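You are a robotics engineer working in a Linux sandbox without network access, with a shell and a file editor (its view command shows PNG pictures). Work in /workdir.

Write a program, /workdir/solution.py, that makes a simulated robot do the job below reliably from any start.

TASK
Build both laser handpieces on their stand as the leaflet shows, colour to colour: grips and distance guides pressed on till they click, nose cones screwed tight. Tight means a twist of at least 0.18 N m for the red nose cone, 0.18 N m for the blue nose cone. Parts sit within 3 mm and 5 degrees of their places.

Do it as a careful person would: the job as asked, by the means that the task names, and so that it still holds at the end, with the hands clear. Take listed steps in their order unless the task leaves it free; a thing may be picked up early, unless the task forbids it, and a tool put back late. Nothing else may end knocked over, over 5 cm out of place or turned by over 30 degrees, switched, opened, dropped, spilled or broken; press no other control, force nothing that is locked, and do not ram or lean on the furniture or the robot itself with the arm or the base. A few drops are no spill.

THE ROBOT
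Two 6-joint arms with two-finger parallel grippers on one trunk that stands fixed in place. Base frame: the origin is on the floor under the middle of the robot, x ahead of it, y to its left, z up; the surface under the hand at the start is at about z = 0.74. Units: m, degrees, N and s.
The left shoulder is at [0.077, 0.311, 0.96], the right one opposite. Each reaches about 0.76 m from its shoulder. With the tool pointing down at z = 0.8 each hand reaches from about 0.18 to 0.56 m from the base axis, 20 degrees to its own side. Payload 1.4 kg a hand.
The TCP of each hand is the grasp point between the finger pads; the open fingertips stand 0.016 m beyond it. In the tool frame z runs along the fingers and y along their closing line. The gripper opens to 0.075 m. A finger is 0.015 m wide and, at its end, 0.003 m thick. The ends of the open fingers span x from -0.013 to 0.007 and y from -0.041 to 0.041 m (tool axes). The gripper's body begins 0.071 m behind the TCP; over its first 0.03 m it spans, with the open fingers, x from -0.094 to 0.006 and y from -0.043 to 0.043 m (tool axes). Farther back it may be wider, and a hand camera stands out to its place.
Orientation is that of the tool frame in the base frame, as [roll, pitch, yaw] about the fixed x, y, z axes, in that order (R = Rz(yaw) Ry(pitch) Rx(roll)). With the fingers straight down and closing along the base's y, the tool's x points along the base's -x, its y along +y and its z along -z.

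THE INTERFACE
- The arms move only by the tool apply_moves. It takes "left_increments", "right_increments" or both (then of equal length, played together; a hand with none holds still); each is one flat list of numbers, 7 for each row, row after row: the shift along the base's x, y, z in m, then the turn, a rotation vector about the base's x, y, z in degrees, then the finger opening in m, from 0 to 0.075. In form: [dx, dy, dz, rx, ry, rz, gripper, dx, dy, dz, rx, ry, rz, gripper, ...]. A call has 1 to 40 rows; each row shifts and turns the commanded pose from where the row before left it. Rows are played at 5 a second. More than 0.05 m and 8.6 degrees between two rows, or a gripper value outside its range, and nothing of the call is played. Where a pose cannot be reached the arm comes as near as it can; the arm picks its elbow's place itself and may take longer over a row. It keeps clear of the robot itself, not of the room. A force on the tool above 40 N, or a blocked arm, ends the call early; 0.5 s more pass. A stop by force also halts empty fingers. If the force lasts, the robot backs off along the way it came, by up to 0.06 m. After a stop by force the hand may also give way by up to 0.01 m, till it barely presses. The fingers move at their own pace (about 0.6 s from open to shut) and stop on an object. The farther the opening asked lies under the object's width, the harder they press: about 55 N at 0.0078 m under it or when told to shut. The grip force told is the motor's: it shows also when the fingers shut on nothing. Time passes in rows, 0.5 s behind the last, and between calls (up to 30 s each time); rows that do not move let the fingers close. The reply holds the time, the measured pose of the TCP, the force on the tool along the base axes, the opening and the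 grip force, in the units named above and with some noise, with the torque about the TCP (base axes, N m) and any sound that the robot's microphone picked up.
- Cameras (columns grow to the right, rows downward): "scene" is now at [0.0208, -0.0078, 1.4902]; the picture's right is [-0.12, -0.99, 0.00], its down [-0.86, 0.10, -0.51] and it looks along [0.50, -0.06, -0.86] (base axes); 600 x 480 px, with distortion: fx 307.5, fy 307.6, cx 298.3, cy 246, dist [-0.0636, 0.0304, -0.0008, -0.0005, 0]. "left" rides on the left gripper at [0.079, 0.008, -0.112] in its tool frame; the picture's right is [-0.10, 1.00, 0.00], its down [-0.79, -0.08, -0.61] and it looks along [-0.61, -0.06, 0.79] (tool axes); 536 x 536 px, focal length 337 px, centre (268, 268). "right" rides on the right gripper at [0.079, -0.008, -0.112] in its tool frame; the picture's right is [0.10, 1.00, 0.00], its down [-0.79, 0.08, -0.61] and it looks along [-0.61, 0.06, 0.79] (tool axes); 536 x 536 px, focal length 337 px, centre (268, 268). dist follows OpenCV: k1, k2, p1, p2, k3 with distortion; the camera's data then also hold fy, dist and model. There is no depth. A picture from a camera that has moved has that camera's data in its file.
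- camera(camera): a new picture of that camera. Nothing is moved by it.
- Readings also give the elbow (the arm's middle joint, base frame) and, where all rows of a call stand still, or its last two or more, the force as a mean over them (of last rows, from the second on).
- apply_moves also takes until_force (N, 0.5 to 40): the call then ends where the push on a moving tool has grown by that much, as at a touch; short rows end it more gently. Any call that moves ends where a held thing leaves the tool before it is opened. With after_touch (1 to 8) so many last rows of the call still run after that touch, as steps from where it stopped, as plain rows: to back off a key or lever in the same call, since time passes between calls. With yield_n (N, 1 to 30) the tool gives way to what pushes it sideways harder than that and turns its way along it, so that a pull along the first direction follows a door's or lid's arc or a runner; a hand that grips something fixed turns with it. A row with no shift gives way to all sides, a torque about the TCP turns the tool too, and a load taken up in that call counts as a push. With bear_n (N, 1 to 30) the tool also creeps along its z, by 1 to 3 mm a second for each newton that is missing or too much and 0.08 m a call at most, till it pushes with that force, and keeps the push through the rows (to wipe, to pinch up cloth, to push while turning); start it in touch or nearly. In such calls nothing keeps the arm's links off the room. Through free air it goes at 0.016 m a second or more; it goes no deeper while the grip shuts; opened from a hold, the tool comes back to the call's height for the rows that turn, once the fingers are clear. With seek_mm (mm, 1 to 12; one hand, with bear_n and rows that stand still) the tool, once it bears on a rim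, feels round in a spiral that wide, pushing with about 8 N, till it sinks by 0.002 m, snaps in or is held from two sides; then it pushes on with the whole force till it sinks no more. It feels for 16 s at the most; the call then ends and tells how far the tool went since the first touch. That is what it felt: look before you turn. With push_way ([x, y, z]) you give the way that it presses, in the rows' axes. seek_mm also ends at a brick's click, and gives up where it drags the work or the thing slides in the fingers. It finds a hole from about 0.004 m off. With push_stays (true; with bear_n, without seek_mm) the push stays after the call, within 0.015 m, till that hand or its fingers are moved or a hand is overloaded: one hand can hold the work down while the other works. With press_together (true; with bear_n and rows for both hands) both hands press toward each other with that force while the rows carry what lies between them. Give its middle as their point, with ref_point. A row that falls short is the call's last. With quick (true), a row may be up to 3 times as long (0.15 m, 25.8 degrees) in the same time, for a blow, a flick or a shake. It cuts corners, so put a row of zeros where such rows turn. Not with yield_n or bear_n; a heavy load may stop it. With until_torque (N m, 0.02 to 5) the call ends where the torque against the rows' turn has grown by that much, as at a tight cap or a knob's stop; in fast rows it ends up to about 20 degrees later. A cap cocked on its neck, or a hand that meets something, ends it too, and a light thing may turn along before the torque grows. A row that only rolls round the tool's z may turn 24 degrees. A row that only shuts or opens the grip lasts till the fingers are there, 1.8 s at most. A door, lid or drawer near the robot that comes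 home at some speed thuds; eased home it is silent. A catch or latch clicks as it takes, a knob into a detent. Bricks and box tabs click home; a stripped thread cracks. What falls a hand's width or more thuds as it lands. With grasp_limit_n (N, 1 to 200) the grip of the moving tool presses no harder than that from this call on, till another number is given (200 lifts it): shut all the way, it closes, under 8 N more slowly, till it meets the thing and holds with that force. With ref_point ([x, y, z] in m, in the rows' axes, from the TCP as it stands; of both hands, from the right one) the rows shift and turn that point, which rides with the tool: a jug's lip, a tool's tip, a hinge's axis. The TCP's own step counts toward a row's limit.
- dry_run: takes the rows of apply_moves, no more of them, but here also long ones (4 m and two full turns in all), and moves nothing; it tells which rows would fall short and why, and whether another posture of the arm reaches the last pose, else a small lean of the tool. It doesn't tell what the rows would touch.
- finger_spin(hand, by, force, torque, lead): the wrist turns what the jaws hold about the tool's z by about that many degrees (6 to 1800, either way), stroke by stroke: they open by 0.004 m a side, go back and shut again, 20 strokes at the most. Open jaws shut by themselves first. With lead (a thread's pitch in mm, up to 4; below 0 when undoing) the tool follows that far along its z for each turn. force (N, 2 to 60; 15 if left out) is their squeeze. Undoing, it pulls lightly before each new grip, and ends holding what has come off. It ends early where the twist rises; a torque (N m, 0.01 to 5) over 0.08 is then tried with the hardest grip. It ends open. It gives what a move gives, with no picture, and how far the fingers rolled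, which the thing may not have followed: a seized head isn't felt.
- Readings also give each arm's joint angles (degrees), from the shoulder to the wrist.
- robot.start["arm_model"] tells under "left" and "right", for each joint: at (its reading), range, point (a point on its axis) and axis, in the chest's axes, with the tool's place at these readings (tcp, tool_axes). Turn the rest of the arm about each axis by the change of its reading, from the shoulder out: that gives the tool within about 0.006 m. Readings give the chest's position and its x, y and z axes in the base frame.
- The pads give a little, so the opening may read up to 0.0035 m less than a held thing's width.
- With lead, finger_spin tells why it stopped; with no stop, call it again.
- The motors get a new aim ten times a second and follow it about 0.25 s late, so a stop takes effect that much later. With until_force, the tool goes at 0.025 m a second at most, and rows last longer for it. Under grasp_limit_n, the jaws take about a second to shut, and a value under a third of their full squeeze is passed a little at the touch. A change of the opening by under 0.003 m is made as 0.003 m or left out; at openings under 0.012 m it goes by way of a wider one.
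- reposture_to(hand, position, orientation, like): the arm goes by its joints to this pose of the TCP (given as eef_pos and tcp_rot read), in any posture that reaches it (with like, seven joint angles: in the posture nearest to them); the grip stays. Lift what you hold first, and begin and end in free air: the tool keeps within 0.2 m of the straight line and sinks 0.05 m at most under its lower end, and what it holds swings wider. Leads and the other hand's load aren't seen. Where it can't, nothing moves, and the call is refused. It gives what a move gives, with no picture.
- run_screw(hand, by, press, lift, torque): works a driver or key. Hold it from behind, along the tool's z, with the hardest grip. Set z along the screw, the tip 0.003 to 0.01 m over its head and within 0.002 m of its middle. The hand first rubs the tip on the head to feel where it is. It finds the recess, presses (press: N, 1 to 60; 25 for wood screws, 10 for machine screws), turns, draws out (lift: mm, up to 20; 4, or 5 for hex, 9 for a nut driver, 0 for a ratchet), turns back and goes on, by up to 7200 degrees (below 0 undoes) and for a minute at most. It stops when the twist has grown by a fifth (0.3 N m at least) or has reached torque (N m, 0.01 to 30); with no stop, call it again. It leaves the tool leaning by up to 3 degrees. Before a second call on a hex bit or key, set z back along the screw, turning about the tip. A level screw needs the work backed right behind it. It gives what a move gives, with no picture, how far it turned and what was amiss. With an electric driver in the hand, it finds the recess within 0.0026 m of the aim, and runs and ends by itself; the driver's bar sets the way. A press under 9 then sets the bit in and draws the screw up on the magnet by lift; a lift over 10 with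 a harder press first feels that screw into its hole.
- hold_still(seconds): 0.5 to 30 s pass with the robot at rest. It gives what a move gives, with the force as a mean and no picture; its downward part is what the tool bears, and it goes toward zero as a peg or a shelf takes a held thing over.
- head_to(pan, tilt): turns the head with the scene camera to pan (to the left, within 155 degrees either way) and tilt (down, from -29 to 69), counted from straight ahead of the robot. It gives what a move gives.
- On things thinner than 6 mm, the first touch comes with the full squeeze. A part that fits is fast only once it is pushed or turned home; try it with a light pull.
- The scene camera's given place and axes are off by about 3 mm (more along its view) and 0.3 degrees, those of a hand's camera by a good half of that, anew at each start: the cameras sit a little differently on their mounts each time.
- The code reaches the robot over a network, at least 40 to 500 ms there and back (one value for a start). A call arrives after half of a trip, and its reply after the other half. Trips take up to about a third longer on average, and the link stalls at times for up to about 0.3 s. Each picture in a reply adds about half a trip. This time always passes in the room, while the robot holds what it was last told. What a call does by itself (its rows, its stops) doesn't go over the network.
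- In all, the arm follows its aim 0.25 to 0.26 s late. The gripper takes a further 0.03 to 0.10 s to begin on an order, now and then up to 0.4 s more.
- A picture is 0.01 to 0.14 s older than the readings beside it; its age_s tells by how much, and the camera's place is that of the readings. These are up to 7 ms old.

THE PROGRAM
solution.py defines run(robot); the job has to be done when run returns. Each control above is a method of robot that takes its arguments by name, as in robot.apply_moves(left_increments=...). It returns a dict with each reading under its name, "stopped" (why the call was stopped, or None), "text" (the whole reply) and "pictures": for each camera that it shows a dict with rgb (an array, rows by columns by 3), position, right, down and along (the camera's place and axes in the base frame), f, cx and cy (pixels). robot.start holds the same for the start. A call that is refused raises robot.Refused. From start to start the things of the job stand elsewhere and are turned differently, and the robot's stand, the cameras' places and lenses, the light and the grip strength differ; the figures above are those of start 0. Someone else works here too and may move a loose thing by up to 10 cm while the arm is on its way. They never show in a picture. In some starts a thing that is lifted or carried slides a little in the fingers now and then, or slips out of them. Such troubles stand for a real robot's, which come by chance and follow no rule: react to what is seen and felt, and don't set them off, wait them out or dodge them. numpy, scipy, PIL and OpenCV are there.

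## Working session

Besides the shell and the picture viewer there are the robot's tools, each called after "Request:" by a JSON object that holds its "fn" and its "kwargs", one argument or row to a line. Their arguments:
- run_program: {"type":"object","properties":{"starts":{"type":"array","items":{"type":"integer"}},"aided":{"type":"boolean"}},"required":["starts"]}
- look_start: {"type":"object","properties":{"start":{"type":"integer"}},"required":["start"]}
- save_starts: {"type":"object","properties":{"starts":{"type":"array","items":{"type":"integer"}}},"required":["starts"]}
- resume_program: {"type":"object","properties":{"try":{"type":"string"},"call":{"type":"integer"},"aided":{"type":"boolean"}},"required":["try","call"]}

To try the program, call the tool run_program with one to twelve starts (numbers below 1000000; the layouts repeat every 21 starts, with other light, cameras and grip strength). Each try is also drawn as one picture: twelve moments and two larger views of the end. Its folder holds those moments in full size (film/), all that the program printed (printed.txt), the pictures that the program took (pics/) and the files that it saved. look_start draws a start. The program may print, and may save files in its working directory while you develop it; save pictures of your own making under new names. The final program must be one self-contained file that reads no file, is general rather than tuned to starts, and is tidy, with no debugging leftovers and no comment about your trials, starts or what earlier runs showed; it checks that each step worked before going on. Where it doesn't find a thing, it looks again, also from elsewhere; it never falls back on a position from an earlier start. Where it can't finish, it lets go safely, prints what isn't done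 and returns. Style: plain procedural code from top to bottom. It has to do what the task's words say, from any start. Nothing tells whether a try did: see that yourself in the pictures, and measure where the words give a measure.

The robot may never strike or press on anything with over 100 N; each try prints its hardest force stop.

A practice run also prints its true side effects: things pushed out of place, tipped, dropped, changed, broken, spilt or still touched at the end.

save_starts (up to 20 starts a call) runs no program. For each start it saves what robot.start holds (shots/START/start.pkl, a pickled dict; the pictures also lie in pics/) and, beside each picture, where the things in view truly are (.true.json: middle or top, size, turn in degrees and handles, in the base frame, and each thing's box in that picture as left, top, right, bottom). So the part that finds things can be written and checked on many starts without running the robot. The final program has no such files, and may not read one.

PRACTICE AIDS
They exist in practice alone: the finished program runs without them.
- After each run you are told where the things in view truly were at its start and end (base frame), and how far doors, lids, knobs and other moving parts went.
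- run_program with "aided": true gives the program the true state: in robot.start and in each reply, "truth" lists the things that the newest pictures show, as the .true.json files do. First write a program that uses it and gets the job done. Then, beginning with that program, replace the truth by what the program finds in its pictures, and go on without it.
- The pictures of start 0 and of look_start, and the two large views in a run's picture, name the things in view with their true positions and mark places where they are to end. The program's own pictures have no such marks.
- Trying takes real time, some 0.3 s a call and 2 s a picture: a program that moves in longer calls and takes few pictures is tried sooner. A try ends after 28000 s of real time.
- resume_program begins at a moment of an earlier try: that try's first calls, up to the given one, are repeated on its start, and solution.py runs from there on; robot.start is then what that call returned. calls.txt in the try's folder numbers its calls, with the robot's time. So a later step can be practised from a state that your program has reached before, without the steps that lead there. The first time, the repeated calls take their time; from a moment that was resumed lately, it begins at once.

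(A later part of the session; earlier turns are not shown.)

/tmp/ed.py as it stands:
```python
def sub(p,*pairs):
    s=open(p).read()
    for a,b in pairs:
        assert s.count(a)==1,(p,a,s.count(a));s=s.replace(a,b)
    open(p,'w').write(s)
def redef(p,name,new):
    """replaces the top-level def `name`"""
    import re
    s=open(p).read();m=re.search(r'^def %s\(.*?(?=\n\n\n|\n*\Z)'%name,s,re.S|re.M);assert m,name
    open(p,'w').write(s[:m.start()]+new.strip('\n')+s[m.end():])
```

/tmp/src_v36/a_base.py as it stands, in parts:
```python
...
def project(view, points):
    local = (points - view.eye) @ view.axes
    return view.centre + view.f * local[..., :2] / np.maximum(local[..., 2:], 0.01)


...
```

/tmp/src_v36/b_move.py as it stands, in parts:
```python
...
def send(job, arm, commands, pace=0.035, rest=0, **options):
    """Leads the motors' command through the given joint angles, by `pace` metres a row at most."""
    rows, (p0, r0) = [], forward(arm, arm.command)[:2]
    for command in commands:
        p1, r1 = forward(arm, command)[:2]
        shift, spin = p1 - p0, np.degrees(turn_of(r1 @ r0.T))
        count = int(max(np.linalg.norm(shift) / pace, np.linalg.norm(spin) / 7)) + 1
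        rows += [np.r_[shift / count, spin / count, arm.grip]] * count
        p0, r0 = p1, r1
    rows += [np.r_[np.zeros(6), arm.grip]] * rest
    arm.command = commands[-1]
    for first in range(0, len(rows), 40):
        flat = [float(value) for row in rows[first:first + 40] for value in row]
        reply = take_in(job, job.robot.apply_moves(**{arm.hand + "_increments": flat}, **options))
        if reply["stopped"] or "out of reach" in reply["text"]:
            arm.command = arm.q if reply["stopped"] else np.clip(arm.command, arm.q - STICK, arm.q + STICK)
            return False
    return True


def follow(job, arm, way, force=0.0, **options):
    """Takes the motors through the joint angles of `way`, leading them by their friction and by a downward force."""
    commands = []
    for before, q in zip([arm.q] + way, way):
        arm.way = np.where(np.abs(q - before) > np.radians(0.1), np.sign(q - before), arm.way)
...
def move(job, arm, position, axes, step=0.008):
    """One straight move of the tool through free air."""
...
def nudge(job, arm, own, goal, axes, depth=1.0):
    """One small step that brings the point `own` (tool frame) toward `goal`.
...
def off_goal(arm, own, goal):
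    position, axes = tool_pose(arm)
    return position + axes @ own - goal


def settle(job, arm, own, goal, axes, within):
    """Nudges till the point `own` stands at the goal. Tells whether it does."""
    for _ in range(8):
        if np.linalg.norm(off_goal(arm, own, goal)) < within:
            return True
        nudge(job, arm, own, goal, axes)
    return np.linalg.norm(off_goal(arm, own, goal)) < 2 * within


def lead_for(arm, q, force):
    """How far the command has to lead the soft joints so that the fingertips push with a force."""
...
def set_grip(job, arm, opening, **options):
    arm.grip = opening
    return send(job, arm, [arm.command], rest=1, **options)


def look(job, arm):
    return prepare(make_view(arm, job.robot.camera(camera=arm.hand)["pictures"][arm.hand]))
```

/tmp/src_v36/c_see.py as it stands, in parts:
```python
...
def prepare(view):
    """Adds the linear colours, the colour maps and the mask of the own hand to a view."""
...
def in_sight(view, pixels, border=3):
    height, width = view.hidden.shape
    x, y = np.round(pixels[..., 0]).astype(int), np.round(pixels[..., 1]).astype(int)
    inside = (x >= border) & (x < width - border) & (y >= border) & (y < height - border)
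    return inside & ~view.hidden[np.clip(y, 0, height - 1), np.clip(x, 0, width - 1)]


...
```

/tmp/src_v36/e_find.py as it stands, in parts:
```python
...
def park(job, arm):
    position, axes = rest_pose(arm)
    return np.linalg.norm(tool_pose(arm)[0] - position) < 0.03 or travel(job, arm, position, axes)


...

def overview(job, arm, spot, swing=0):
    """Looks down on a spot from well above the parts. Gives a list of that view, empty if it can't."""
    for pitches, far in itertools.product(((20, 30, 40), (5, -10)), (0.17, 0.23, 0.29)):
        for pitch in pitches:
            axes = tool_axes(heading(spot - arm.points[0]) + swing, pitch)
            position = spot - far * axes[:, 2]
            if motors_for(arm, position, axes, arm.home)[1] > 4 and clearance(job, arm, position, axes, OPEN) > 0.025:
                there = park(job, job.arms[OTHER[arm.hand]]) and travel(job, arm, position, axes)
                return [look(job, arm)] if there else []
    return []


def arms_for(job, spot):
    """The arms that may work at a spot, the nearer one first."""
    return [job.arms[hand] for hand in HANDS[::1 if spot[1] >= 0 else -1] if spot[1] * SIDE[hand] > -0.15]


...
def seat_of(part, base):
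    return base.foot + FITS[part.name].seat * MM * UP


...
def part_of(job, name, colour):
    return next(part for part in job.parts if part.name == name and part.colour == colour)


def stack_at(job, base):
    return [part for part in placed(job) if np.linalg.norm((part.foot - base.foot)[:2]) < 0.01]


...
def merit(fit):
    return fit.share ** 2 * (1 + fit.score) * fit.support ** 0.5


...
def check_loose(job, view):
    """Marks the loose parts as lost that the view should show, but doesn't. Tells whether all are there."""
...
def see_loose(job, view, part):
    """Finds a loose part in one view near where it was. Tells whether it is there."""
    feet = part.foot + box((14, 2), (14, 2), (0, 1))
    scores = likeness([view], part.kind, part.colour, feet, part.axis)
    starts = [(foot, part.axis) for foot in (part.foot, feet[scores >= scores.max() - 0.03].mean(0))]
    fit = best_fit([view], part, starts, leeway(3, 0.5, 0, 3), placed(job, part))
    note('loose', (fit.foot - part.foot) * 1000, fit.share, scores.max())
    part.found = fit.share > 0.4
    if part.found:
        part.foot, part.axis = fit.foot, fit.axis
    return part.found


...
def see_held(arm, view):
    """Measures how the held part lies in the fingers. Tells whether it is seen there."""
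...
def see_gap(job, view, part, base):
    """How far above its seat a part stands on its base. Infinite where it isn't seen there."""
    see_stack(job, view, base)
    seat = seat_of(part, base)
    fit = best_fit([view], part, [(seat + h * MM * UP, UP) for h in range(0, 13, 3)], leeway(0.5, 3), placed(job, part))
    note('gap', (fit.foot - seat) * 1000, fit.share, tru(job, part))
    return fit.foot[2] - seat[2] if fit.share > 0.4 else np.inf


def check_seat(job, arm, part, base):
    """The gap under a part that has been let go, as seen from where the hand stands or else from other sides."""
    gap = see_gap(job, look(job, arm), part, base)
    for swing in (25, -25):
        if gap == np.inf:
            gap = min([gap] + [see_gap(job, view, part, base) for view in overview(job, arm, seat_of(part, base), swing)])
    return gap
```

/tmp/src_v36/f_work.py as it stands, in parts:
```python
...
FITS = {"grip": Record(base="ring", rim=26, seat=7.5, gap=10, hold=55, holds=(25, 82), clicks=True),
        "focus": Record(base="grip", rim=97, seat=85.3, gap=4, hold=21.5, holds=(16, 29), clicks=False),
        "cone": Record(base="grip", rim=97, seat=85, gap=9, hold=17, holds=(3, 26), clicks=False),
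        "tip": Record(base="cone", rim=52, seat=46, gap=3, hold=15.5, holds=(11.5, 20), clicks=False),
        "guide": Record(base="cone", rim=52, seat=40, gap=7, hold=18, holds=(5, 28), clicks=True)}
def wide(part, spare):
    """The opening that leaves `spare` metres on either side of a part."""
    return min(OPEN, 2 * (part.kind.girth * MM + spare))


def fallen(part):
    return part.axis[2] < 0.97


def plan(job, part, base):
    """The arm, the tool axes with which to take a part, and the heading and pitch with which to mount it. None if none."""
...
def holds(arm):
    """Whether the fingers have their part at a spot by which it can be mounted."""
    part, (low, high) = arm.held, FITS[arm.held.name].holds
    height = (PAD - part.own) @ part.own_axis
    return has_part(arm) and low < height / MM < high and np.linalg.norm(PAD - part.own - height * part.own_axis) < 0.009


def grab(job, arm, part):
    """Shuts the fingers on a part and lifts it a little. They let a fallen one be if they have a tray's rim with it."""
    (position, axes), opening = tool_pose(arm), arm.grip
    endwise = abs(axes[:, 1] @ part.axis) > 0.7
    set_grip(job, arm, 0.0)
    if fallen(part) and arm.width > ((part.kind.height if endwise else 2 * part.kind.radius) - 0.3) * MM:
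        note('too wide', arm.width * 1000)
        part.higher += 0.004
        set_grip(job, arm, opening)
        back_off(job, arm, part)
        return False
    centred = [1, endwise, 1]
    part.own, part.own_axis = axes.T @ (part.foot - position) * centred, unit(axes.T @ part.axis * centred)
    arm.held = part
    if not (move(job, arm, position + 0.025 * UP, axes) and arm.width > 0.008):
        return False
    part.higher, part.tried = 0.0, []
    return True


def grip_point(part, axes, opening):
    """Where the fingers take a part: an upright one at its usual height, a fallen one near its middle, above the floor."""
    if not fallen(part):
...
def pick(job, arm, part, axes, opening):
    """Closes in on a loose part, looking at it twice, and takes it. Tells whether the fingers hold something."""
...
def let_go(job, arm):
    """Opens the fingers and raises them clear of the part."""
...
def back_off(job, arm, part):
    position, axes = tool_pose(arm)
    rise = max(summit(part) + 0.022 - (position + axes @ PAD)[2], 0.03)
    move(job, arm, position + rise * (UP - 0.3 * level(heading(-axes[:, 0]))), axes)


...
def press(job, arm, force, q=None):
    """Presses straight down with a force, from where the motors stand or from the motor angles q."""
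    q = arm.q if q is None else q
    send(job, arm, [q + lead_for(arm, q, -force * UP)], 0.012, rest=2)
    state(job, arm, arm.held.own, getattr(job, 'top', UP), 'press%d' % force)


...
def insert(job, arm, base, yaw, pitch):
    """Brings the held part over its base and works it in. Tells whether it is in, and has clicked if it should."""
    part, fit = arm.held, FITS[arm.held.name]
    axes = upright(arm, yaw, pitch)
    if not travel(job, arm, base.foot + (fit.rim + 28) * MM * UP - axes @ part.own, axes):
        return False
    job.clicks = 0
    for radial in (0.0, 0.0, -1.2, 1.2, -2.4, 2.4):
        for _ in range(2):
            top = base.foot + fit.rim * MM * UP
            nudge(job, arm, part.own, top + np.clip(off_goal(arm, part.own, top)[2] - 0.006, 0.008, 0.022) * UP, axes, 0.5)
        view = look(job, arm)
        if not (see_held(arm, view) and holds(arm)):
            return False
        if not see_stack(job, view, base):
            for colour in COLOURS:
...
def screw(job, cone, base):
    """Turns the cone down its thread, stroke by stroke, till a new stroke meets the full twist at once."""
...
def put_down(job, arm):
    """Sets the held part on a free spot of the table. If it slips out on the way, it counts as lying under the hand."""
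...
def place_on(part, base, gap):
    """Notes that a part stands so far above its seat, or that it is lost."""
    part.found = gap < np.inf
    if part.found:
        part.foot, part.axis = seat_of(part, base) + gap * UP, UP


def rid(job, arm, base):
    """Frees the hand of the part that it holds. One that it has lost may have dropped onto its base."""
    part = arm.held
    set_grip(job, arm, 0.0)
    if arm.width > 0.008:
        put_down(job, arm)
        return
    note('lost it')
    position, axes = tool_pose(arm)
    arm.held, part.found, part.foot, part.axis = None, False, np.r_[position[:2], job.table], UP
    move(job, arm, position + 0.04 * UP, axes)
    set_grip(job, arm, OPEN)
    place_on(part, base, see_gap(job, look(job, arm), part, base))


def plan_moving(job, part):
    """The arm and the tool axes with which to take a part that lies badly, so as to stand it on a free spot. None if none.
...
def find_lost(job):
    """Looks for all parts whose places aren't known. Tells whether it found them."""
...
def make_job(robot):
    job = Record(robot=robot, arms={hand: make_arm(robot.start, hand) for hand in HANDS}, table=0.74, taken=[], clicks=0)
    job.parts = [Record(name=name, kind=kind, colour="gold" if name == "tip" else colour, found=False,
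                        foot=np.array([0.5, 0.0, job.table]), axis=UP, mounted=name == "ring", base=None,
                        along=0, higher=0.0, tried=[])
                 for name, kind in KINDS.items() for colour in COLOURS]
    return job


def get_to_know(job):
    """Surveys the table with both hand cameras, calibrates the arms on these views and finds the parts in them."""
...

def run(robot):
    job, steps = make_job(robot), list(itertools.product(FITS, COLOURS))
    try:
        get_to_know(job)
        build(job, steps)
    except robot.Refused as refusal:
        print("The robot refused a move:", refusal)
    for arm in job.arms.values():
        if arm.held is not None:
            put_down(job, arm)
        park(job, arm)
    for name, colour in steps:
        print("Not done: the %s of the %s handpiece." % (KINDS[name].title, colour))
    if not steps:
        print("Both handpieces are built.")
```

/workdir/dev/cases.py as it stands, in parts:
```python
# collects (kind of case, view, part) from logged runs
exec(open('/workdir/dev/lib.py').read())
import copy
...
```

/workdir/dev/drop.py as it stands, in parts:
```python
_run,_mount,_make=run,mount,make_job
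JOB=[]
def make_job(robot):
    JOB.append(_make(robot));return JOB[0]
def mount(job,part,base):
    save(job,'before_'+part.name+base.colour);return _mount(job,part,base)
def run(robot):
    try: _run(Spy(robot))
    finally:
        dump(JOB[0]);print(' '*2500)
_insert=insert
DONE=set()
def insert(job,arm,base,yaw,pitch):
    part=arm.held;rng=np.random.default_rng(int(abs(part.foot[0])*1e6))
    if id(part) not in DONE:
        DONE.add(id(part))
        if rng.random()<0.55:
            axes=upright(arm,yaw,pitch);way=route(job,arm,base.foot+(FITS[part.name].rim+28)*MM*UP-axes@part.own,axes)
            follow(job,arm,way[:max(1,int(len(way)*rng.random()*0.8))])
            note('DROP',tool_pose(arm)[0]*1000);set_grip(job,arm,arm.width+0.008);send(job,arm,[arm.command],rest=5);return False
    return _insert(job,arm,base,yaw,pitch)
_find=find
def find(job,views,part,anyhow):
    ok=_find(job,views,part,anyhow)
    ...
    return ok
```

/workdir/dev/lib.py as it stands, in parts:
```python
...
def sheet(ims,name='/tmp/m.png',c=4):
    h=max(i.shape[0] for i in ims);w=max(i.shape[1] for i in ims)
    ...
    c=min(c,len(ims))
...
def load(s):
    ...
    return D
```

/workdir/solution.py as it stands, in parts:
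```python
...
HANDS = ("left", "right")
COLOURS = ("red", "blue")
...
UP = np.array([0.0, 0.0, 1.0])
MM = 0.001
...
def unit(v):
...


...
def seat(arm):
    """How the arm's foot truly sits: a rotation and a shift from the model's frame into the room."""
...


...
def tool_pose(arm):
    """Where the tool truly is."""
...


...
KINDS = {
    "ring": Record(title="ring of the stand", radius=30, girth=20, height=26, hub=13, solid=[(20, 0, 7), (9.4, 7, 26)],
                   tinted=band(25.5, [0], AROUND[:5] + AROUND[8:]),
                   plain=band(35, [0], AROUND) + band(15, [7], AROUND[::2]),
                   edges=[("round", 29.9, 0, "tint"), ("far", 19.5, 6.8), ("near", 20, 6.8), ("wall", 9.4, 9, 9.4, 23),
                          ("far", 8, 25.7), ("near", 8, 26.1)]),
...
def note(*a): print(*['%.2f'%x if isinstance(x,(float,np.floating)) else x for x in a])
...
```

```bash
cd /workdir && cat > /tmp/e1.py <<'E'
exec(open('/tmp/ed.py').read())
B,E,F='src/b_move.py','src/e_find.py','src/f_work.py'
redef(B,'settle','''
def settle(job, arm, own, goal, axes, within):
    """Nudges till the point `own` stands at the goal, or the hand bears on something. False if it got to neither."""
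    for _ in range(8):
        if np.linalg.norm(off_goal(arm, own, goal)) < within:
            return True
        if not nudge(job, arm, own, goal, axes) or job.reply[arm.hand + "_contact_force"][2] > 14:
            return send(job, arm, [arm.q], rest=1)
    return np.linalg.norm(off_goal(arm, own, goal)) < 2 * within
''')
sub(E,('''def overview(job, arm, spot, swing=0):
    """Looks down on a spot from well above the parts. Gives a list of that view, empty if it can't."""
    for pitches, far in itertools.product(((20, 30, 40), (5, -10)), (0.17, 0.23, 0.29)):
''','''def overview(job, arm, spot, swing=0, distances=(0.17, 0.23, 0.29)):
    """Looks down on a spot from the nearest of the distances that is clear. Gives a list of that view, empty if none is."""
    for pitches, far in itertools.product(((20, 30, 40), (5, -10)), distances):
'''),
('part.found = fit.share > 0.4\n','part.found = fit.share > (0.3 if scores.max() > 0.4 else 0.4)\n'),
('''    return fit.foot[2] - seat[2] if fit.share > 0.4 else np.inf
''','''    gap = fit.foot[2] - seat[2]
    return gap if fit.share > 0.45 and gap > -2.5 * MM else np.inf
'''),
('return fit.share ** 2 * (1 + fit.score) * fit.support ** 0.5','return fit.share ** 2 * (1 + fit.score) * fit.support ** 0.5 * (1.2 if fit.axis[2] == 1 else 1)'))
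redef(E,'check_seat','''
def inspect(job, arm, part, base):
    """The gap under a part on its base, as seen from close by. Infinite where it isn't seen from any of three sides."""
    for swing in (0, 25, -25):
        for view in overview(job, arm, seat_of(part, base) + part.kind.height * MM * UP, swing, (0.06, 0.1, 0.17)):
            gap = see_gap(job, view, part, base)
            if gap < np.inf:
                return gap
    return np.inf


def check_seat(job, arm, part, base):
    """The gap under a part that has been let go, as seen from where the hand stands or else from other sides."""
    gap = see_gap(job, look(job, arm), part, base)
    return gap if gap < np.inf else inspect(job, arm, part, base)
''')
redef(F,'grab','''
def grab(job, arm, part):
    """Shuts the fingers on a part and lifts it a little. They let go again if they have something of another width."""
    (position, axes), opening = tool_pose(arm), arm.grip
    endwise = abs(axes[:, 1] @ part.axis) > 0.7
    set_grip(job, arm, 0.0)
    excess = arm.width - MM * (part.kind.height + 2 if endwise else 2 * part.kind.radius)
    with_rim = fallen(part) and excess > -0.3 * MM
    if with_rim or not (fallen(part) or -3.5 * MM < excess < 2 * MM):
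        note('too wide', arm.width * 1000)
        part.found, part.higher = with_rim, part.higher + 0.004 * with_rim
        set_grip(job, arm, opening)
        back_off(job, arm, part)
        return False
    centred = [1, endwise, 1]
    part.own, part.own_axis = axes.T @ (part.foot - position) * centred, unit(axes.T @ part.axis * centred)
    arm.held = part
    if not (move(job, arm, position + 0.025 * UP, axes) and arm.width > 0.008):
        return False
    part.higher, part.tried = 0.0, []
    return True
''')
sub(F,('''    job.clicks = 0
    for radial''','''    job.clicks, presses = 0, 0
    for radial'''),
('''                return True
        press(job, arm, 0)
        move(job, arm, top + 0.02 * UP - axes @ part.own, axes, 0.005)
''','''                return True
            presses += 1
        press(job, arm, 0)
        move(job, arm, top + 0.02 * UP - axes @ part.own, axes, 0.005)
        if fit.clicks and presses == 2:
            break
'''))
redef(F,'mount','''
def check_lenses(job):
    """Looks whether the lenses that lie open still sit in their seats. One that doesn't has to be put in anew."""
    for lens in job.parts:
        if lens.name in ("focus", "tip") and lens.mounted and max(stack_at(job, lens), key=summit) is lens:
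            gap = inspect(job, arms_for(job, lens.foot)[0], lens, lens.base)
            if gap > 2.5 * MM:
                note('lens unseated', lens.name, gap)
                place_on(lens, lens.base, gap)
                job.steps.append((lens.name, lens.base.colour))
                lens.base, lens.mounted = None, False


def mount(job, part, base):
    """One try at putting a part on its base, or at first standing it up where it lies badly. Tells whether it sits."""
    note('=====', part.name, part.colour)
    job.tag = part.name
    how = (None if fallen(part) else plan(job, part, base)) or plan_moving(job, part)
    if how is None:
        part.found = False
        return False
    arm, axes, *put = how
    if not all(check_loose(job, view) for view in overview(job, arm, part.foot)):
        return False
    taken = pick(job, arm, part, axes, wide(part, 0.013 if put else 0.008)) and see_held(arm, look(job, arm))
    if not (put and taken and holds(arm) and insert(job, arm, base, *put)):
        if arm.held is not None:
            rid(job, arm, base)
        return False
    let_go(job, arm)
    gap = 0.0 if FITS[part.name].clicks else check_seat(job, arm, part, base)
    place_on(part, base, gap)
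    if gap < (10 if part.name == "cone" else 2.5) * MM:
        part.foot, part.base, part.mounted = seat_of(part, base), base, True
    return part.mounted
''')
redef(F,'build','''
def next_step(job):
    """The part that the leaflet asks for next, and its base. Of the two stacks, the one farther from the arm goes first."""
    name = min((name for name, _ in job.steps), key=list(FITS).index)
    pair = [part for part in job.parts if part.name == name]
    shoulder = arms_for(job, pair[0].foot + pair[1].foot)[0].points[0]
    bases = [part_of(job, FITS[name].base, colour) for colour in COLOURS if (name, colour) in job.steps]
    base = max(bases, key=lambda base: np.linalg.norm(base.foot - shoulder))
    fitting = [part for part in pair if part.colour in (base.colour, "gold") and not part.mounted]
    return min(fitting, key=lambda part: np.linalg.norm(part.foot - base.foot)), base


def build(job):
    """Works through the leaflet, trying anew after a mishap, and strikes what is done from the steps."""
    mishaps = 0
    while job.steps and mishaps < 24 and find_lost(job):
        part, base = next_step(job)
        if mount(job, part, base):
            if part.name == "cone" and not (screw(job, part, base) or screw(job, part, base)):
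                return
            job.steps.remove((part.name, base.colour))
        else:
            mishaps += 1
            if not find_lost(job):
                return
            check_lenses(job)
''')
redef(F,'run','''
def run(robot):
    job = make_job(robot)
    try:
        get_to_know(job)
        build(job)
    except robot.Refused as refusal:
        print("The robot refused a move:", refusal)
    for arm in job.arms.values():
        if arm.held is not None:
            put_down(job, arm)
        park(job, arm)
    for name, colour in job.steps:
        print("Not done: the %s of the %s handpiece." % (KINDS[name].title, colour))
    if not job.steps:
        print("Both handpieces are built.")
''')
sub(F,('''for hand in HANDS}, table=0.74, taken=[], clicks=0)''','''for hand in HANDS}, table=0.74, taken=[], clicks=0,
                 steps=list(itertools.product(FITS, COLOURS)))'''))
E
python3 /tmp/e1.py && python3 dev/build.py dev/full.py && python3 -m pyflakes solution.py 2>/dev/null | head; sed -i 's/if l.startswith(.=====.): cur=l\[6:\];n=0/if l.startswith("====="):\n            n=n if cur==l[6:] else 0;cur=l[6:]/; s/(.DROP.,/("lens un","DROP",/' /tmp/sum.py; cat /tmp/sum.py | head -12
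```

```text
import sys,glob,re
for d in sorted(glob.glob(f'/workdir/runs/{sys.argv[1]}_start*')):
    L=open(d+'/printed.txt').read().split('\n');out=[];cur=''
    for l in L:
        l=re.sub(' +',' ',l).strip()
        if l.startswith("====="):
            n=n if cur==l[6:] else 0;cur=l[6:]
        if l.startswith('plan'):
            n+=1
            if n>1: out.append(f'{cur}: replan{n}')
        if l.startswith(("lens un","DROP",'too wide','true','put down','Not done','Both','The ','Trace','righting')) or (l.startswith('find') and cur): out.append(f'{cur}: {l[:90]}')
        if l.startswith('#') and 'torque grew' not in l and 'stops so far' not in l and not l.endswith('heard: snap'): out.append(f'{cur}: {l[:110]}')
```

```bash
cd /workdir && cat > /tmp/e2.py <<'E'
exec(open('/tmp/ed.py').read())
F='src/f_work.py'
sub(F,('place_on(part, base, see_gap(job, look(job, arm), part, base))','place_on(part, base, check_seat(job, arm, part, base))'))
sub('dev/drop.py',('if rng.random()<0.55:','if rng.random()<0.25:'),('rng.random()*0.8','min(1,rng.random()*1.5)'))
E
python3 /tmp/e2.py && python3 dev/build.py dev/drop.py
```

```text
(no output)
```

Request:
{"fn": "run_program", "kwargs": {
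  "starts": [138,139,140,141,142,143],
  "aided": true
}}

```text
start 138: the program ran to its end; ended at 1142 s after 530 calls; force stops 0; side effects: none; picture: runs/037_start138/film.png
truly, at the start (base frame, m): handpiece stand middle [0.487, -0.082, 0.762], turned 107.0 degrees; red focus lens middle [0.43, -0.295, 0.757], turned -90.0 degrees; tip lens middle [0.475, -0.315, 0.752], turned -90.0 degrees; blue focus lens middle [0.43, -0.385, 0.757], turned -90.0 degrees; tip lens middle [0.475, -0.365, 0.752], turned -90.0 degrees; red handpiece grip middle [0.515, 0.115, 0.792], turned -90.0 degrees; red nose cone middle [0.435, 0.205, 0.77], turned -90.0 degrees; red distance guide middle [0.52, -0.398, 0.771], turned -90.0 degrees; blue handpiece grip middle [0.515, 0.205, 0.792], turned -90.0 degrees; blue nose cone middle [0.435, 0.115, 0.77], turned -90.0 degrees; blue distance guide middle [0.52, -0.282, 0.771], turned -90.0 degrees; optics tray middle [0.475, -0.34, 0.747], turned -90.0 degrees; grip tray middle [0.475, 0.16, 0.747], turned -90.0 degrees; handpiece leaflet middle [0.739, -0.158, 0.873], turned -82.0 degrees
truly, at the end (base frame, m): handpiece stand middle [0.487, -0.082, 0.762], turned 107.0 degrees; red focus lens middle [0.498, -0.14, 0.865], turned -65.0 degrees; tip lens middle [0.475, -0.315, 0.752], turned -90.0 degrees; tip lens middle [0.475, -0.365, 0.752], turned -90.0 degrees; red handpiece grip middle [0.499, -0.14, 0.816], turned -112.0 degrees; red nose cone middle [0.483, -0.102, 0.778], turned 143.0 degrees; red distance guide middle [0.52, -0.398, 0.771], turned -90.0 degrees; blue handpiece grip middle [0.464, -0.029, 0.816], turned -121.0 degrees; blue nose cone middle [0.464, -0.029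, 0.878], turned -125.0 degrees; blue distance guide middle [0.52, -0.282, 0.771], turned -90.0 degrees; optics tray middle [0.475, -0.34, 0.747], turned -90.0 degrees; grip tray middle [0.475, 0.16, 0.747], turned -90.0 degrees

start 139: the program ran to its end; ended at 998 s after 512 calls; force stops 0; side effects: none; picture: runs/037_start139/film.png
truly, at the start (base frame, m): handpiece stand middle [0.494, -0.004, 0.762], turned -127.0 degrees; red focus lens middle [0.48, -0.195, 0.757], turned -90.0 degrees; tip lens middle [0.525, -0.215, 0.752], turned -90.0 degrees; blue focus lens middle [0.48, -0.285, 0.757], turned -90.0 degrees; tip lens middle [0.525, -0.265, 0.752], turned -90.0 degrees; red handpiece grip middle [0.58, 0.238, 0.792], turned -80.0 degrees; red nose cone middle [0.485, 0.312, 0.77], turned -80.0 degrees; red distance guide middle [0.57, -0.298, 0.771], turned -90.0 degrees; blue handpiece grip middle [0.563, 0.326, 0.792], turned -80.0 degrees; blue nose cone middle [0.501, 0.223, 0.77], turned -80.0 degrees; blue distance guide middle [0.57, -0.182, 0.771], turned -90.0 degrees; grip tray middle [0.532, 0.275, 0.747], turned -80.0 degrees; optics tray middle [0.525, -0.24, 0.747], turned -90.0 degrees
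truly, at the end (base frame, m): handpiece stand middle [0.494, -0.004, 0.762], turned -127.0 degrees; tip lens middle [0.533, 0.038, 0.906], turned -51.0 degrees; tip lens middle [0.463, -0.054, 0.906], turned -62.0 degrees; red handpiece grip middle [0.533, 0.038, 0.816], turned -118.0 degrees; red nose cone middle [0.533, 0.038, 0.878], turned -138.0 degrees; red distance guide middle [0.533, 0.038, 0.919], turned -53.0 degrees; blue handpiece grip middle [0.463, -0.054, 0.816], turned -127.0 degrees; blue nose cone middle [0.463, -0.054, 0.878], turned -131.0 degrees; blue distance guide middle [0.463, -0.054, 0.919], turned -67.0 degrees; grip tray middle [0.532, 0.275, 0.747], turned -80.0 degrees; optics tray middle [0.525, -0.24, 0.747], turned -90.0 degrees

start 140: the program ran to its end; ended at 1263 s after 608 calls; force stops 0; side effects: none; picture: runs/037_start140/film.png
truly, at the start (base frame, m): handpiece stand middle [0.46, 0.05, 0.762], turned -57.0 degrees; red focus lens middle [0.43, -0.145, 0.757], turned -90.0 degrees; tip lens middle [0.475, -0.165, 0.752], turned -90.0 degrees; blue focus lens middle [0.43, -0.235, 0.757], turned -90.0 degrees; tip lens middle [0.475, -0.215, 0.752], turned -90.0 degrees; red handpiece grip middle [0.527, 0.309, 0.792], turned -77.0 degrees; red nose cone middle [0.428, 0.378, 0.77], turned -77.0 degrees; red distance guide middle [0.52, -0.248, 0.771], turned -90.0 degrees; blue handpiece grip middle [0.506, 0.397, 0.792], turned -77.0 degrees; blue nose cone middle [0.449, 0.291, 0.77], turned -77.0 degrees; blue distance guide middle [0.52, -0.132, 0.771], turned -90.0 degrees; grip tray middle [0.477, 0.344, 0.747], turned -77.0 degrees; optics tray middle [0.475, -0.19, 0.747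], turned -90.0 degrees
truly, at the end (base frame, m): handpiece stand middle [0.46, 0.05, 0.762], turned -57.0 degrees; red handpiece grip middle [0.434, 0.102, 0.816], turned -108.0 degrees; red nose cone middle [0.434, 0.102, 0.878], turned -137.0 degrees; red distance guide middle [0.434, 0.102, 0.919], turned -51.0 degrees; blue handpiece grip middle [0.496, 0.004, 0.816], turned -126.0 degrees; blue nose cone middle [0.496, 0.004, 0.878], turned -132.0 degrees; blue distance guide middle [0.496, 0.004, 0.919], turned -75.0 degrees; grip tray middle [0.477, 0.344, 0.747], turned -77.0 degrees; optics tray middle [0.475, -0.19, 0.747], turned -90.0 degrees

start 141: the program ran to its end; ended at 288 s after 126 calls; force stops 0; side effects: none; picture: runs/037_start141/film.png
truly, at the start (base frame, m): handpiece stand middle [0.542, -0.085, 0.762], turned 111.0 degrees; red focus lens middle [0.482, -0.316, 0.757], turned -85.0 degrees; tip lens middle [0.528, -0.332, 0.752], turned -85.0 degrees; blue focus lens middle [0.49, -0.405, 0.757], turned -85.0 degrees; tip lens middle [0.533, -0.381, 0.752], turned -85.0 degrees; red handpiece grip middle [0.561, 0.133, 0.792], turned -90.0 degrees; red nose cone middle [0.481, 0.223, 0.77], turned -90.0 degrees; red distance guide middle [0.58, -0.41, 0.771], turned -85.0 degrees; blue handpiece grip middle [0.561, 0.223, 0.792], turned -90.0 degrees; blue nose cone middle [0.481, 0.133, 0.77], turned -90.0 degrees; blue distance guide middle [0.57, -0.295, 0.771], turned -85.0 degrees; grip tray middle [0.521, 0.178, 0.747], turned -90.0 degrees; optics tray middle [0.53, -0.356, 0.747], turned -85.0 degrees
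truly, at the end (base frame, m): handpiece stand middle [0.542, -0.085, 0.762], turned 111.0 degrees; red focus lens middle [0.482, -0.316, 0.757], turned -85.0 degrees; tip lens middle [0.528, -0.332, 0.752], turned -85.0 degrees; blue focus lens middle [0.49, -0.405, 0.757], turned -85.0 degrees; tip lens middle [0.533, -0.381, 0.752], turned -85.0 degrees; red handpiece grip middle [0.205, -0.347, 0.758], turned 42.0 degrees; red nose cone middle [0.481, 0.223, 0.77], turned -90.0 degrees; red distance guide middle [0.58, -0.41, 0.771], turned -85.0 degrees; blue handpiece grip middle [0.561, 0.223, 0.792], turned -90.0 degrees; blue nose cone middle [0.481, 0.133, 0.77], turned -90.0 degrees; blue distance guide middle [0.57, -0.295, 0.771], turned -85.0 degrees; optics tray middle [0.53, -0.356, 0.747], turned -85.0 degrees; grip tray middle [0.521, 0.178, 0.747], turned -90.0 degrees

start 142: the program ran to its end; ended at 1459 s after 671 calls; force stops 0; side effects: none; picture: runs/037_start142/film.png
truly, at the start (base frame, m): handpiece stand middle [0.514, -0.142, 0.762], turned -12.0 degrees; red focus lens middle [0.48, -0.349, 0.757], turned -89.0 degrees; tip lens middle [0.525, -0.368, 0.752], turned -89.0 degrees; blue focus lens middle [0.482, -0.439, 0.757], turned -89.0 degrees; tip lens middle [0.526, -0.418, 0.752], turned -89.0 degrees; red handpiece grip middle [0.567, 0.065, 0.792], turned -91.0 degrees; red nose cone middle [0.489, 0.157, 0.77], turned -91.0 degrees; red distance guide middle [0.572, -0.45, 0.771], turned -89.0 degrees; blue handpiece grip middle [0.569, 0.155, 0.792], turned -91.0 degrees; blue nose cone middle [0.487, 0.067, 0.77], turned -91.0 degrees; blue distance guide middle [0.569, -0.334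, 0.771], turned -89.0 degrees; optics tray middle [0.526, -0.393, 0.747], turned -89.0 degrees; grip tray middle [0.528, 0.111, 0.747], turned -91.0 degrees
truly, at the end (base frame, m): handpiece stand middle [0.514, -0.142, 0.762], turned -12.0 degrees; tip lens middle [0.572, -0.148, 0.906], turned -62.0 degrees; tip lens middle [0.276, -0.301, 0.749], turned 23.0 degrees; red handpiece grip middle [0.458, -0.124, 0.816], turned -115.0 degrees; red nose cone middle [0.458, -0.124, 0.878], turned -140.0 degrees; red distance guide middle [0.572, -0.45, 0.771], turned -89.0 degrees; blue handpiece grip middle [0.572, -0.148, 0.816], turned -122.0 degrees; blue nose cone middle [0.572, -0.148, 0.878], turned -140.0 degrees; blue distance guide middle [0.569, -0.334, 0.771], turned -89.0 degrees; optics tray middle [0.526, -0.393, 0.747], turned -89.0 degrees; grip tray middle [0.528, 0.111, 0.747], turned -91.0 degrees

start 143: the program ran to its end; ended at 1034 s after 553 calls; force stops 1, the hardest at 40 N; side effects: none; picture: runs/037_start143/film.png
truly, at the start (base frame, m): handpiece stand middle [0.522, -0.001, 0.762], turned 5.0 degrees; red focus lens middle [0.48, -0.245, 0.757], turned -90.0 degrees; tip lens middle [0.525, -0.265, 0.752], turned -90.0 degrees; blue focus lens middle [0.48, -0.335, 0.757], turned -90.0 degrees; tip lens middle [0.525, -0.315, 0.752], turned -90.0 degrees; red handpiece grip middle [0.565, 0.165, 0.792], turned -90.0 degrees; red nose cone middle [0.485, 0.255, 0.77], turned -90.0 degrees; red distance guide middle [0.57, -0.348, 0.771], turned -90.0 degrees; blue handpiece grip middle [0.565, 0.255, 0.792], turned -90.0 degrees; blue nose cone middle [0.485, 0.165, 0.77], turned -90.0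 degrees; blue distance guide middle [0.57, -0.232, 0.771], turned -90.0 degrees; optics tray middle [0.525, -0.29, 0.747], turned -90.0 degrees; grip tray middle [0.525, 0.21, 0.747], turned -90.0 degrees
truly, at the end (base frame, m): handpiece stand middle [0.522, -0.001, 0.762], turned 5.0 degrees; red handpiece grip middle [0.464, -0.001, 0.816], turned -116.0 degrees; red nose cone middle [0.464, -0.001, 0.878], turned -140.0 degrees; red distance guide middle [0.464, -0.001, 0.919], turned -46.0 degrees; blue handpiece grip middle [0.579, 0.01, 0.816], turned -117.0 degrees; blue nose cone middle [0.579, 0.01, 0.878], turned -136.0 degrees; blue distance guide middle [0.579, 0.01, 0.919], turned -65.0 degrees; optics tray middle [0.525, -0.29, 0.747], turned -90.0 degrees; grip tray middle [0.525, 0.21, 0.747], turned -90.0 degrees
```

```bash
cd /workdir; python3 /tmp/sum.py 037 26 | cut -c1-150
```

```text
037_start138
   cone red: DROP [ 496.48 -110.41 944.47]
   cone red: #184 heard: thud
   cone red: find cone red [ 476.5 -118.31 783.65] [ 0.63 0.73 -0.26] 0.68 353.20
   cone red: true True [([0.483, -0.102, 0.778], 144.0, 106)]
   cone red: righting 30
   cone red: find cone red [ 476.72 -118.26 783.55] [ 0.63 0.74 -0.25] 0.69 356.94
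   cone red: true True [([0.483, -0.102, 0.778], 143.0, 106)]
   cone red: righting 30
   cone red: find cone red [ 476.86 -118.48 783.26] [ 0.62 0.74 -0.25] 0.70 364.07
   cone red: true True [([0.483, -0.102, 0.778], 143.0, 106)]
   cone red: righting 30
   cone red: find cone red [ 476.54 -118.52 783.63] [ 0.63 0.74 -0.25] 0.69 359.01
   cone red: true True [([0.483, -0.102, 0.778], 143.0, 106)]
   cone red: righting 30
   cone red: find cone red [ 476.62 -118.34 783.55] [ 0.63 0.73 -0.25] 0.68 354.36
   cone red: true True [([0.483, -0.102, 0.778], 143.0, 106)]
   cone red: righting 30
   cone red: find cone red [ 476.77 -118.39 783.54] [ 0.63 0.74 -0.25] 0.69 359.27
   cone red: true True [([0.483, -0.102, 0.778], 143.0, 106)]
   cone red: righting 30
   cone red: find cone red [ 476.6 -118.34 783.45] [ 0.63 0.74 -0.25] 0.70 365.10
   cone red: true True [([0.483, -0.102, 0.778], 143.0, 106)]
   cone red: righting 30
   cone red: find cone red [ 476.8 -118.45 783.34] [ 0.63 0.74 -0.24] 0.70 364.75
   cone red: true True [([0.483, -0.102, 0.778], 143.0, 106)]
   cone red: righting 30
037_start139
   cone red: DROP [532.46 47.28 923.78]
   cone red: put down [299.83 24.29 765.83] [-0.01 0.01 1. ]
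   cone red: find cone red [328.56 -3.39 739.51] [0. 0. 1.] 0.72 329.39
   cone red: true True [([0.327, -0.006, 0.766], -134.0, 0)]
   cone red: replan2
   tip gold: replan2
   guide blue: Both handpieces are built.
037_start140
   focus blue: DROP [ 430.18 -167.53 839.19]
   focus blue: find focus blue [ 433.78 -165.97 745.65] [0. 0. 1.] 0.88 373.96
   focus blue: true True [([0.432, -0.169, 0.757], -82.0, 0)]
   focus blue: replan2
   cone blue: DROP [493.94 10.98 919.32]
   cone blue: put down [301.89 22. 799.39] [ 0.01 -0.01 1. ]
   cone blue: find cone blue [302.61 22.29 741.93] [0. 0. 1.] 0.63 287.96
   cone blue: true True [([0.301, 0.02, 0.766], -127.0, 0)]
   cone blue: replan2
   tip gold: replan2
   guide blue: Both handpieces are built.
037_start141
   grip red: DROP [ 545.45 -133.34 867.28]
   grip red: true False [([0.205, -0.347, 0.758], 42.0, 90)]
   grip red: true False [([0.205, -0.347, 0.758], 42.0, 90)]
   grip red: The red grip can't be found.
   grip red: Not done: the grip of the red handpiece.
   grip red: Not done: the grip of the blue handpiece.
   grip red: Not done: the focus lens of the red handpiece.
   grip red: Not done: the focus lens of the blue handpiece.
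   grip red: Not done: the nose cone of the red handpiece.
   grip red: Not done: the nose cone of the blue handpiece.
   grip red: Not done: the tip lens of the red handpiece.
   grip red: Not done: the tip lens of the blue handpiece.
   grip red: Not done: the distance guide of the red handpiece.
   grip red: Not done: the distance guide of the blue handpiece.
037_start142
   focus blue: DROP [ 491.48 -384.46 823.15]
   focus blue: find focus blue [ 512.43 -425.95 753.61] [-0.79 0.62 0.05] 0.87 360.39
   focus blue: true True [([0.502, -0.421, 0.755], -128.0, 90)]
   focus blue: righting 3.52
   focus blue: put down [287.43 -38.73 760.51] [-0.06 -0.08 0.99]
   focus blue: find focus blue [289.01 -38.91 741.84] [0. 0. 1.] 0.93 394.00
   focus blue: true True [([0.289, -0.041, 0.753], -76.0, 0)]
   focus blue: replan2
   tip gold: replan2
   tip gold: DROP [ 487.3 -266.27 889.73]
   tip gold: #469 heard: thud
   tip gold: replan3
   tip gold: too wide 0.00
   tip gold: true False [([0.276, -0.301, 0.749], 23.0, 90), ([0.572, -0.148, 0.906], -62.0, 0)]
   tip gold: true False [([0.276, -0.301, 0.749], 23.0, 90), ([0.572, -0.148, 0.906], -62.0, 0)]
   tip gold: true False [([0.276, -0.301, 0.749], 23.0, 90), ([0.572, -0.148, 0.906], -62.0, 0)]
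   tip gold: true False [([0.276, -0.301, 0.749], 23.0, 90), ([0.572, -0.148, 0.906], -62.0, 0)]
   tip gold: true False [([0.276, -0.301, 0.749], 23.0, 90), ([0.572, -0.148, 0.906], -62.0, 0)]
   tip gold: true False [([0.276, -0.301, 0.749], 23.0, 90), ([0.572, -0.148, 0.906], -62.0, 0)]
   tip gold: true False [([0.276, -0.301, 0.749], 23.0, 90), ([0.572, -0.148, 0.906], -62.0, 0)]
   tip gold: true False [([0.276, -0.301, 0.749], 23.0, 90), ([0.572, -0.148, 0.906], -62.0, 0)]
   tip gold: true False [([0.276, -0.301, 0.749], 23.0, 90), ([0.572, -0.148, 0.906], -62.0, 0)]
   tip gold: true False [([0.276, -0.301, 0.749], 23.0, 90), ([0.572, -0.148, 0.906], -62.0, 0)]
   tip gold: true False [([0.276, -0.301, 0.749], 23.0, 90), ([0.572, -0.148, 0.906], -62.0, 0)]
   tip gold: true False [([0.276, -0.301, 0.749], 23.0, 90), ([0.572, -0.148, 0.906], -62.0, 0)]
   tip gold: true False [([0.276, -0.301, 0.749], 23.0, 90), ([0.572, -0.148, 0.906], -62.0, 0)]
037_start143
   focus blue: DROP [ 458.47 -322.41 811.76]
   focus blue: find focus blue [ 459.27 -324.98 751.1 ] [0. 0. 1.] 0.93 394.56
   focus blue: true True [([0.474, -0.323, 0.757], -105.0, 0)]
   focus blue: replan2
   cone red: #352 left hand out of reach, approached as far as the arm can: row 1 (row 1: the arm can't take that pose from
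   cone red: #360 left hand out of reach, approached as far as the arm can: row 1 (row 1: the arm can't take that pose from
   cone red: #404 stopped in row 1 (left hand): the force on the tool passed its limit at 40 N (the readings are from after
   tip gold: replan2
   guide red: Both handpieces are built.
```

```bash
cd /workdir && awk '/===== cone red/{p=1} /===== tip/{p=0} p' runs/037_start143/printed.txt | grep -v 'there\|down e\|route\|torque grew' | cut -c1-250 | tail -48 | sed 's/(\[.*//' ; awk '/DROP \[ 487/{p=1} p' runs/037_start142/printed.txt | grep -v 'there\|down e\|route' | cut -c1-130 | head -16
```

```text
===== cone red
plan 1.33 left -6.43 -37.63 20
loose [ 0.6   0.1  -0.04] 0.72 0.65
loose [ 0.67  0.44 -0.52] 0.80 0.73
grasp [-0.81 -0.2   0.81]
held [ 0.68 -0.25  0.92] -1.10 0.95 5
held [-0.1   0.01  0.21] -0.15 0.93 5
stack grip [-0.85 -0.32 -0.28] 0.91 196.85
  feel0.0 e [-0.3  -1.   -4.11] t [ 1.7 -0.8] F [5.3 0.5 2. ] w 37.8
  press5 e [ 0.04 -0.69 -5.93] t [-0.1 -0.8] F [ 3.8 -0.2  8.8] w 37.8
  press1 e [ 0.24  0.11 -4.81] t [-0.6 -1.1] F [3.6 0.3 5.7] w 37.8
stack grip [-0.15  0.34 -0.42] 0.85 167.52
gap [-0.22  0.08  6.67] 0.88 
stack grip [ 0.48 -0.75 -0.32] 0.87 154.96
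gap [-0.45  0.4   7.61] 0.92 
strokes left 15 28.27 -103.73 
stack grip [ 0.73 -0.09 -0.33] 0.89 139.51
stack grip [-0.36  0.41  0.01] 0.86 144.68
stroke 0 131.49 131.49 0.06 37.80 
stroke 0 132.54 264.03 0.06 37.60 
   #352 left hand out of reach, approached as far as the arm can: row 1 (row 1: the arm can't take that pose from this posture; short by 0.0 m and 4.0 degrees)
stroke 0 131.33 395.36 0.05 38.00 
   #360 left hand out of reach, approached as far as the arm can: row 1 (row 1: the arm can't take that pose from this posture; short by 0.0 m and 5.0 degrees)
stroke 0 131.17 526.52 0.03 38.20 
stroke 0 130.56 657.09 0.07 37.80 
stroke 0 130.89 787.98 0.06 38.00 
stroke 0 131.41 919.38 0.04 38.20 
stroke 0 130.61 1049.99 0.03 38.30 
   #404 stopped in row 1 (left hand): the force on the tool passed its limit at 40 N (the readings are from after the stop); the commanded pose is now the measured one
stroke 1 58.45 1108.44 -0.08 37.80 
stroke 2 4.52 1112.96 -0.11 37.60 
stack grip [ 1.91 -1.08  0.13] 0.92 145.54
gap [-0.82  0.11  2.63] 0.95 
checkpoint before_tipblue 415
DROP [ 487.3  -266.27  889.73]
   #469 heard: thud
lost it
stack cone [-3. -3.  0.] 0.00 0.00
gap [0. 0. 0.] 0.00 ([0.572, -0.148], -62.0, 0, [0.898, 0.914])
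stack cone [-0.18 -0.39  0.62] 0.84 128.46
gap [-0.17  0.21  0.31] 0.44 ([0.572, -0.148], -62.0, 0, [0.898, 0.914])
stack cone [-0.11 -1.02  0.42] 0.86 131.30
gap [-0.06  0.07 -0.63] 0.51 ([0.572, -0.148], -62.0, 0, [0.898, 0.914])
stack cone [-0.53 -0.29 -0.11] 0.77 107.87
gap [-0.07  0.2  -0.1 ] 0.97 ([0.572, -0.148], -62.0, 0, [0.898, 0.914])
checkpoint before_tipred 480
===== tip gold
plan 1.00 right 24.06 24.06 15
loose [-1.   -0.33  0.01] 0.57 0.26
loose [-1.45 -1.38 -0.02] 0.59 0.27
```

```bash
cd /workdir; cat /tmp/scr.py; python3 /tmp/scr.py 037; grep -n '#40[0-9]\|#41[0-9]' runs/037_start143/printed.txt | cut -c1-200; sed -n '398,412p' runs/037_start143/calls.txt | cut -c1-200
```

```text
import glob,re,sys
for d in sorted(glob.glob(f'/workdir/runs/{sys.argv[1]}_start*')):
    out=[];seq=[]
    def flush():
        if seq:
            r0=seq[0][0]-seq[0][1];o=[(-(a-b-r0)+180)%360-180 for a,b,_,_ in seq]
            out.append(f"n{len(seq)-1} "+' '.join(f"{x:.0f}({s[2]:.0f}/{s[3]})" for x,s in list(zip(o,seq))[-4:])+f' grip{seq[-1][1]-seq[0][1]:.0f}')
    for l in open(d+'/printed.txt'):
        y=re.findall(r'\], (-?[\d.]+), \d+, \[',l)
        if l.startswith('strokes') and len(y)==2: flush();seq=[(float(y[0]),float(y[1]),0,'')]
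        if l.startswith('stroke ') and len(y)==2: seq.append((float(y[0]),float(y[1]),float(l.split()[2]),l.split()[4]))
    flush();print(d[-3:],' | '.join(out))
138 n10 -156(132/0.06) -24(132/0.06) 15(41/-0.12) 18(6/-0.21) grip-3
139 n10 -158(132/-0.04) -25(132/0.04) 13(41/-0.10) 20(8/-0.22) grip-3 | n10 -156(132/0.06) -22(132/0.05) 16(38/-0.13) 17(3/-0.11) grip-3
140 n10 -159(132/0.07) -26(133/0.07) 16(43/-0.11) 19(3/-0.18) grip-2 | n10 -158(132/0.09) -26(132/0.03) 15(46/-0.05) 18(6/-0.16) grip-3
141 
142 n11 -29(132/0.07) 13(44/-0.08) 20(10/-0.12) 19(4/-0.17) grip-4 | n10 -154(132/0.03) -23(132/0.09) 15(38/-0.10) 17(4/-0.11) grip-1
143 n13 -122(95/0.03) -27(95/0.11) 14(44/-0.06) 16(7/-0.21) grip-5 | n10 -172(131/0.04) -43(131/0.03) 15(58/-0.08) 17(5/-0.11) grip-3
260:   #404 stopped in row 1 (left hand): the force on the tool passed its limit at 40 N (the readings are from after the stop); the commanded pose is now the measured one
261:   #407 stopped in row 11 (left hand): the torque grew by the amount asked; the commanded pose is now the measured one
263:   #412 stopped in row 3 (left hand): the torque grew by the amount asked; the commanded pose is now the measured one
398 776.7 s apply_moves
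399 777.9 s apply_moves
400 779.1 s apply_moves
401 780.3 s apply_moves
402 782.2 s apply_moves
403 787.9 s apply_moves
404 789.0 s apply_moves
405 794.3 s apply_moves
406 795.7 s apply_moves
407 798.9 s apply_moves
408 800.3 s apply_moves
409 803.3 s apply_moves
410 804.5 s apply_moves
411 806.1 s apply_moves
412 807.7 s apply_moves
```

```bash
cd /workdir && cat > /tmp/o6.py <<'E'
exec(open('/workdir/dev/lib.py').read())
def note(*a): pass
L=pickle.load(open('/workdir/runs/037_start142/log.pkl','rb'))
T=np.array([0.282,-0.301,0.749]);ims=[]
for i,v in enumerate(L['pics']):
    if v.call<482: continue
    p=project(v,T)
    if (p>10).all() and (p<526).all():
        v=prepare(v)
        if in_sight(v,p[None])[0]:
            im=cv2.getRectSubPix(v.rgb[...,::-1].copy(),(100,100),tuple(map(float,p)));im=cv2.resize(im,None,fx=2,fy=2,interpolation=cv2.INTER_CUBIC)
            t=cv2.resize(cv2.getRectSubPix(np.uint8(255*v.tint['gold']),(100,100),tuple(map(float,p))),None,fx=2,fy=2)
            cv2.putText(im,f'{i} d{np.linalg.norm(v.eye-T):.2f}',(3,15),0,0.5,(0,0,255),1);ims+= [im,cv2.merge([t]*3)]
print(len(ims)//2,len(L['pics']));sheet(ims[:18],c=6)
E
python3 /tmp/o6.py
```

```text
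2 178
```

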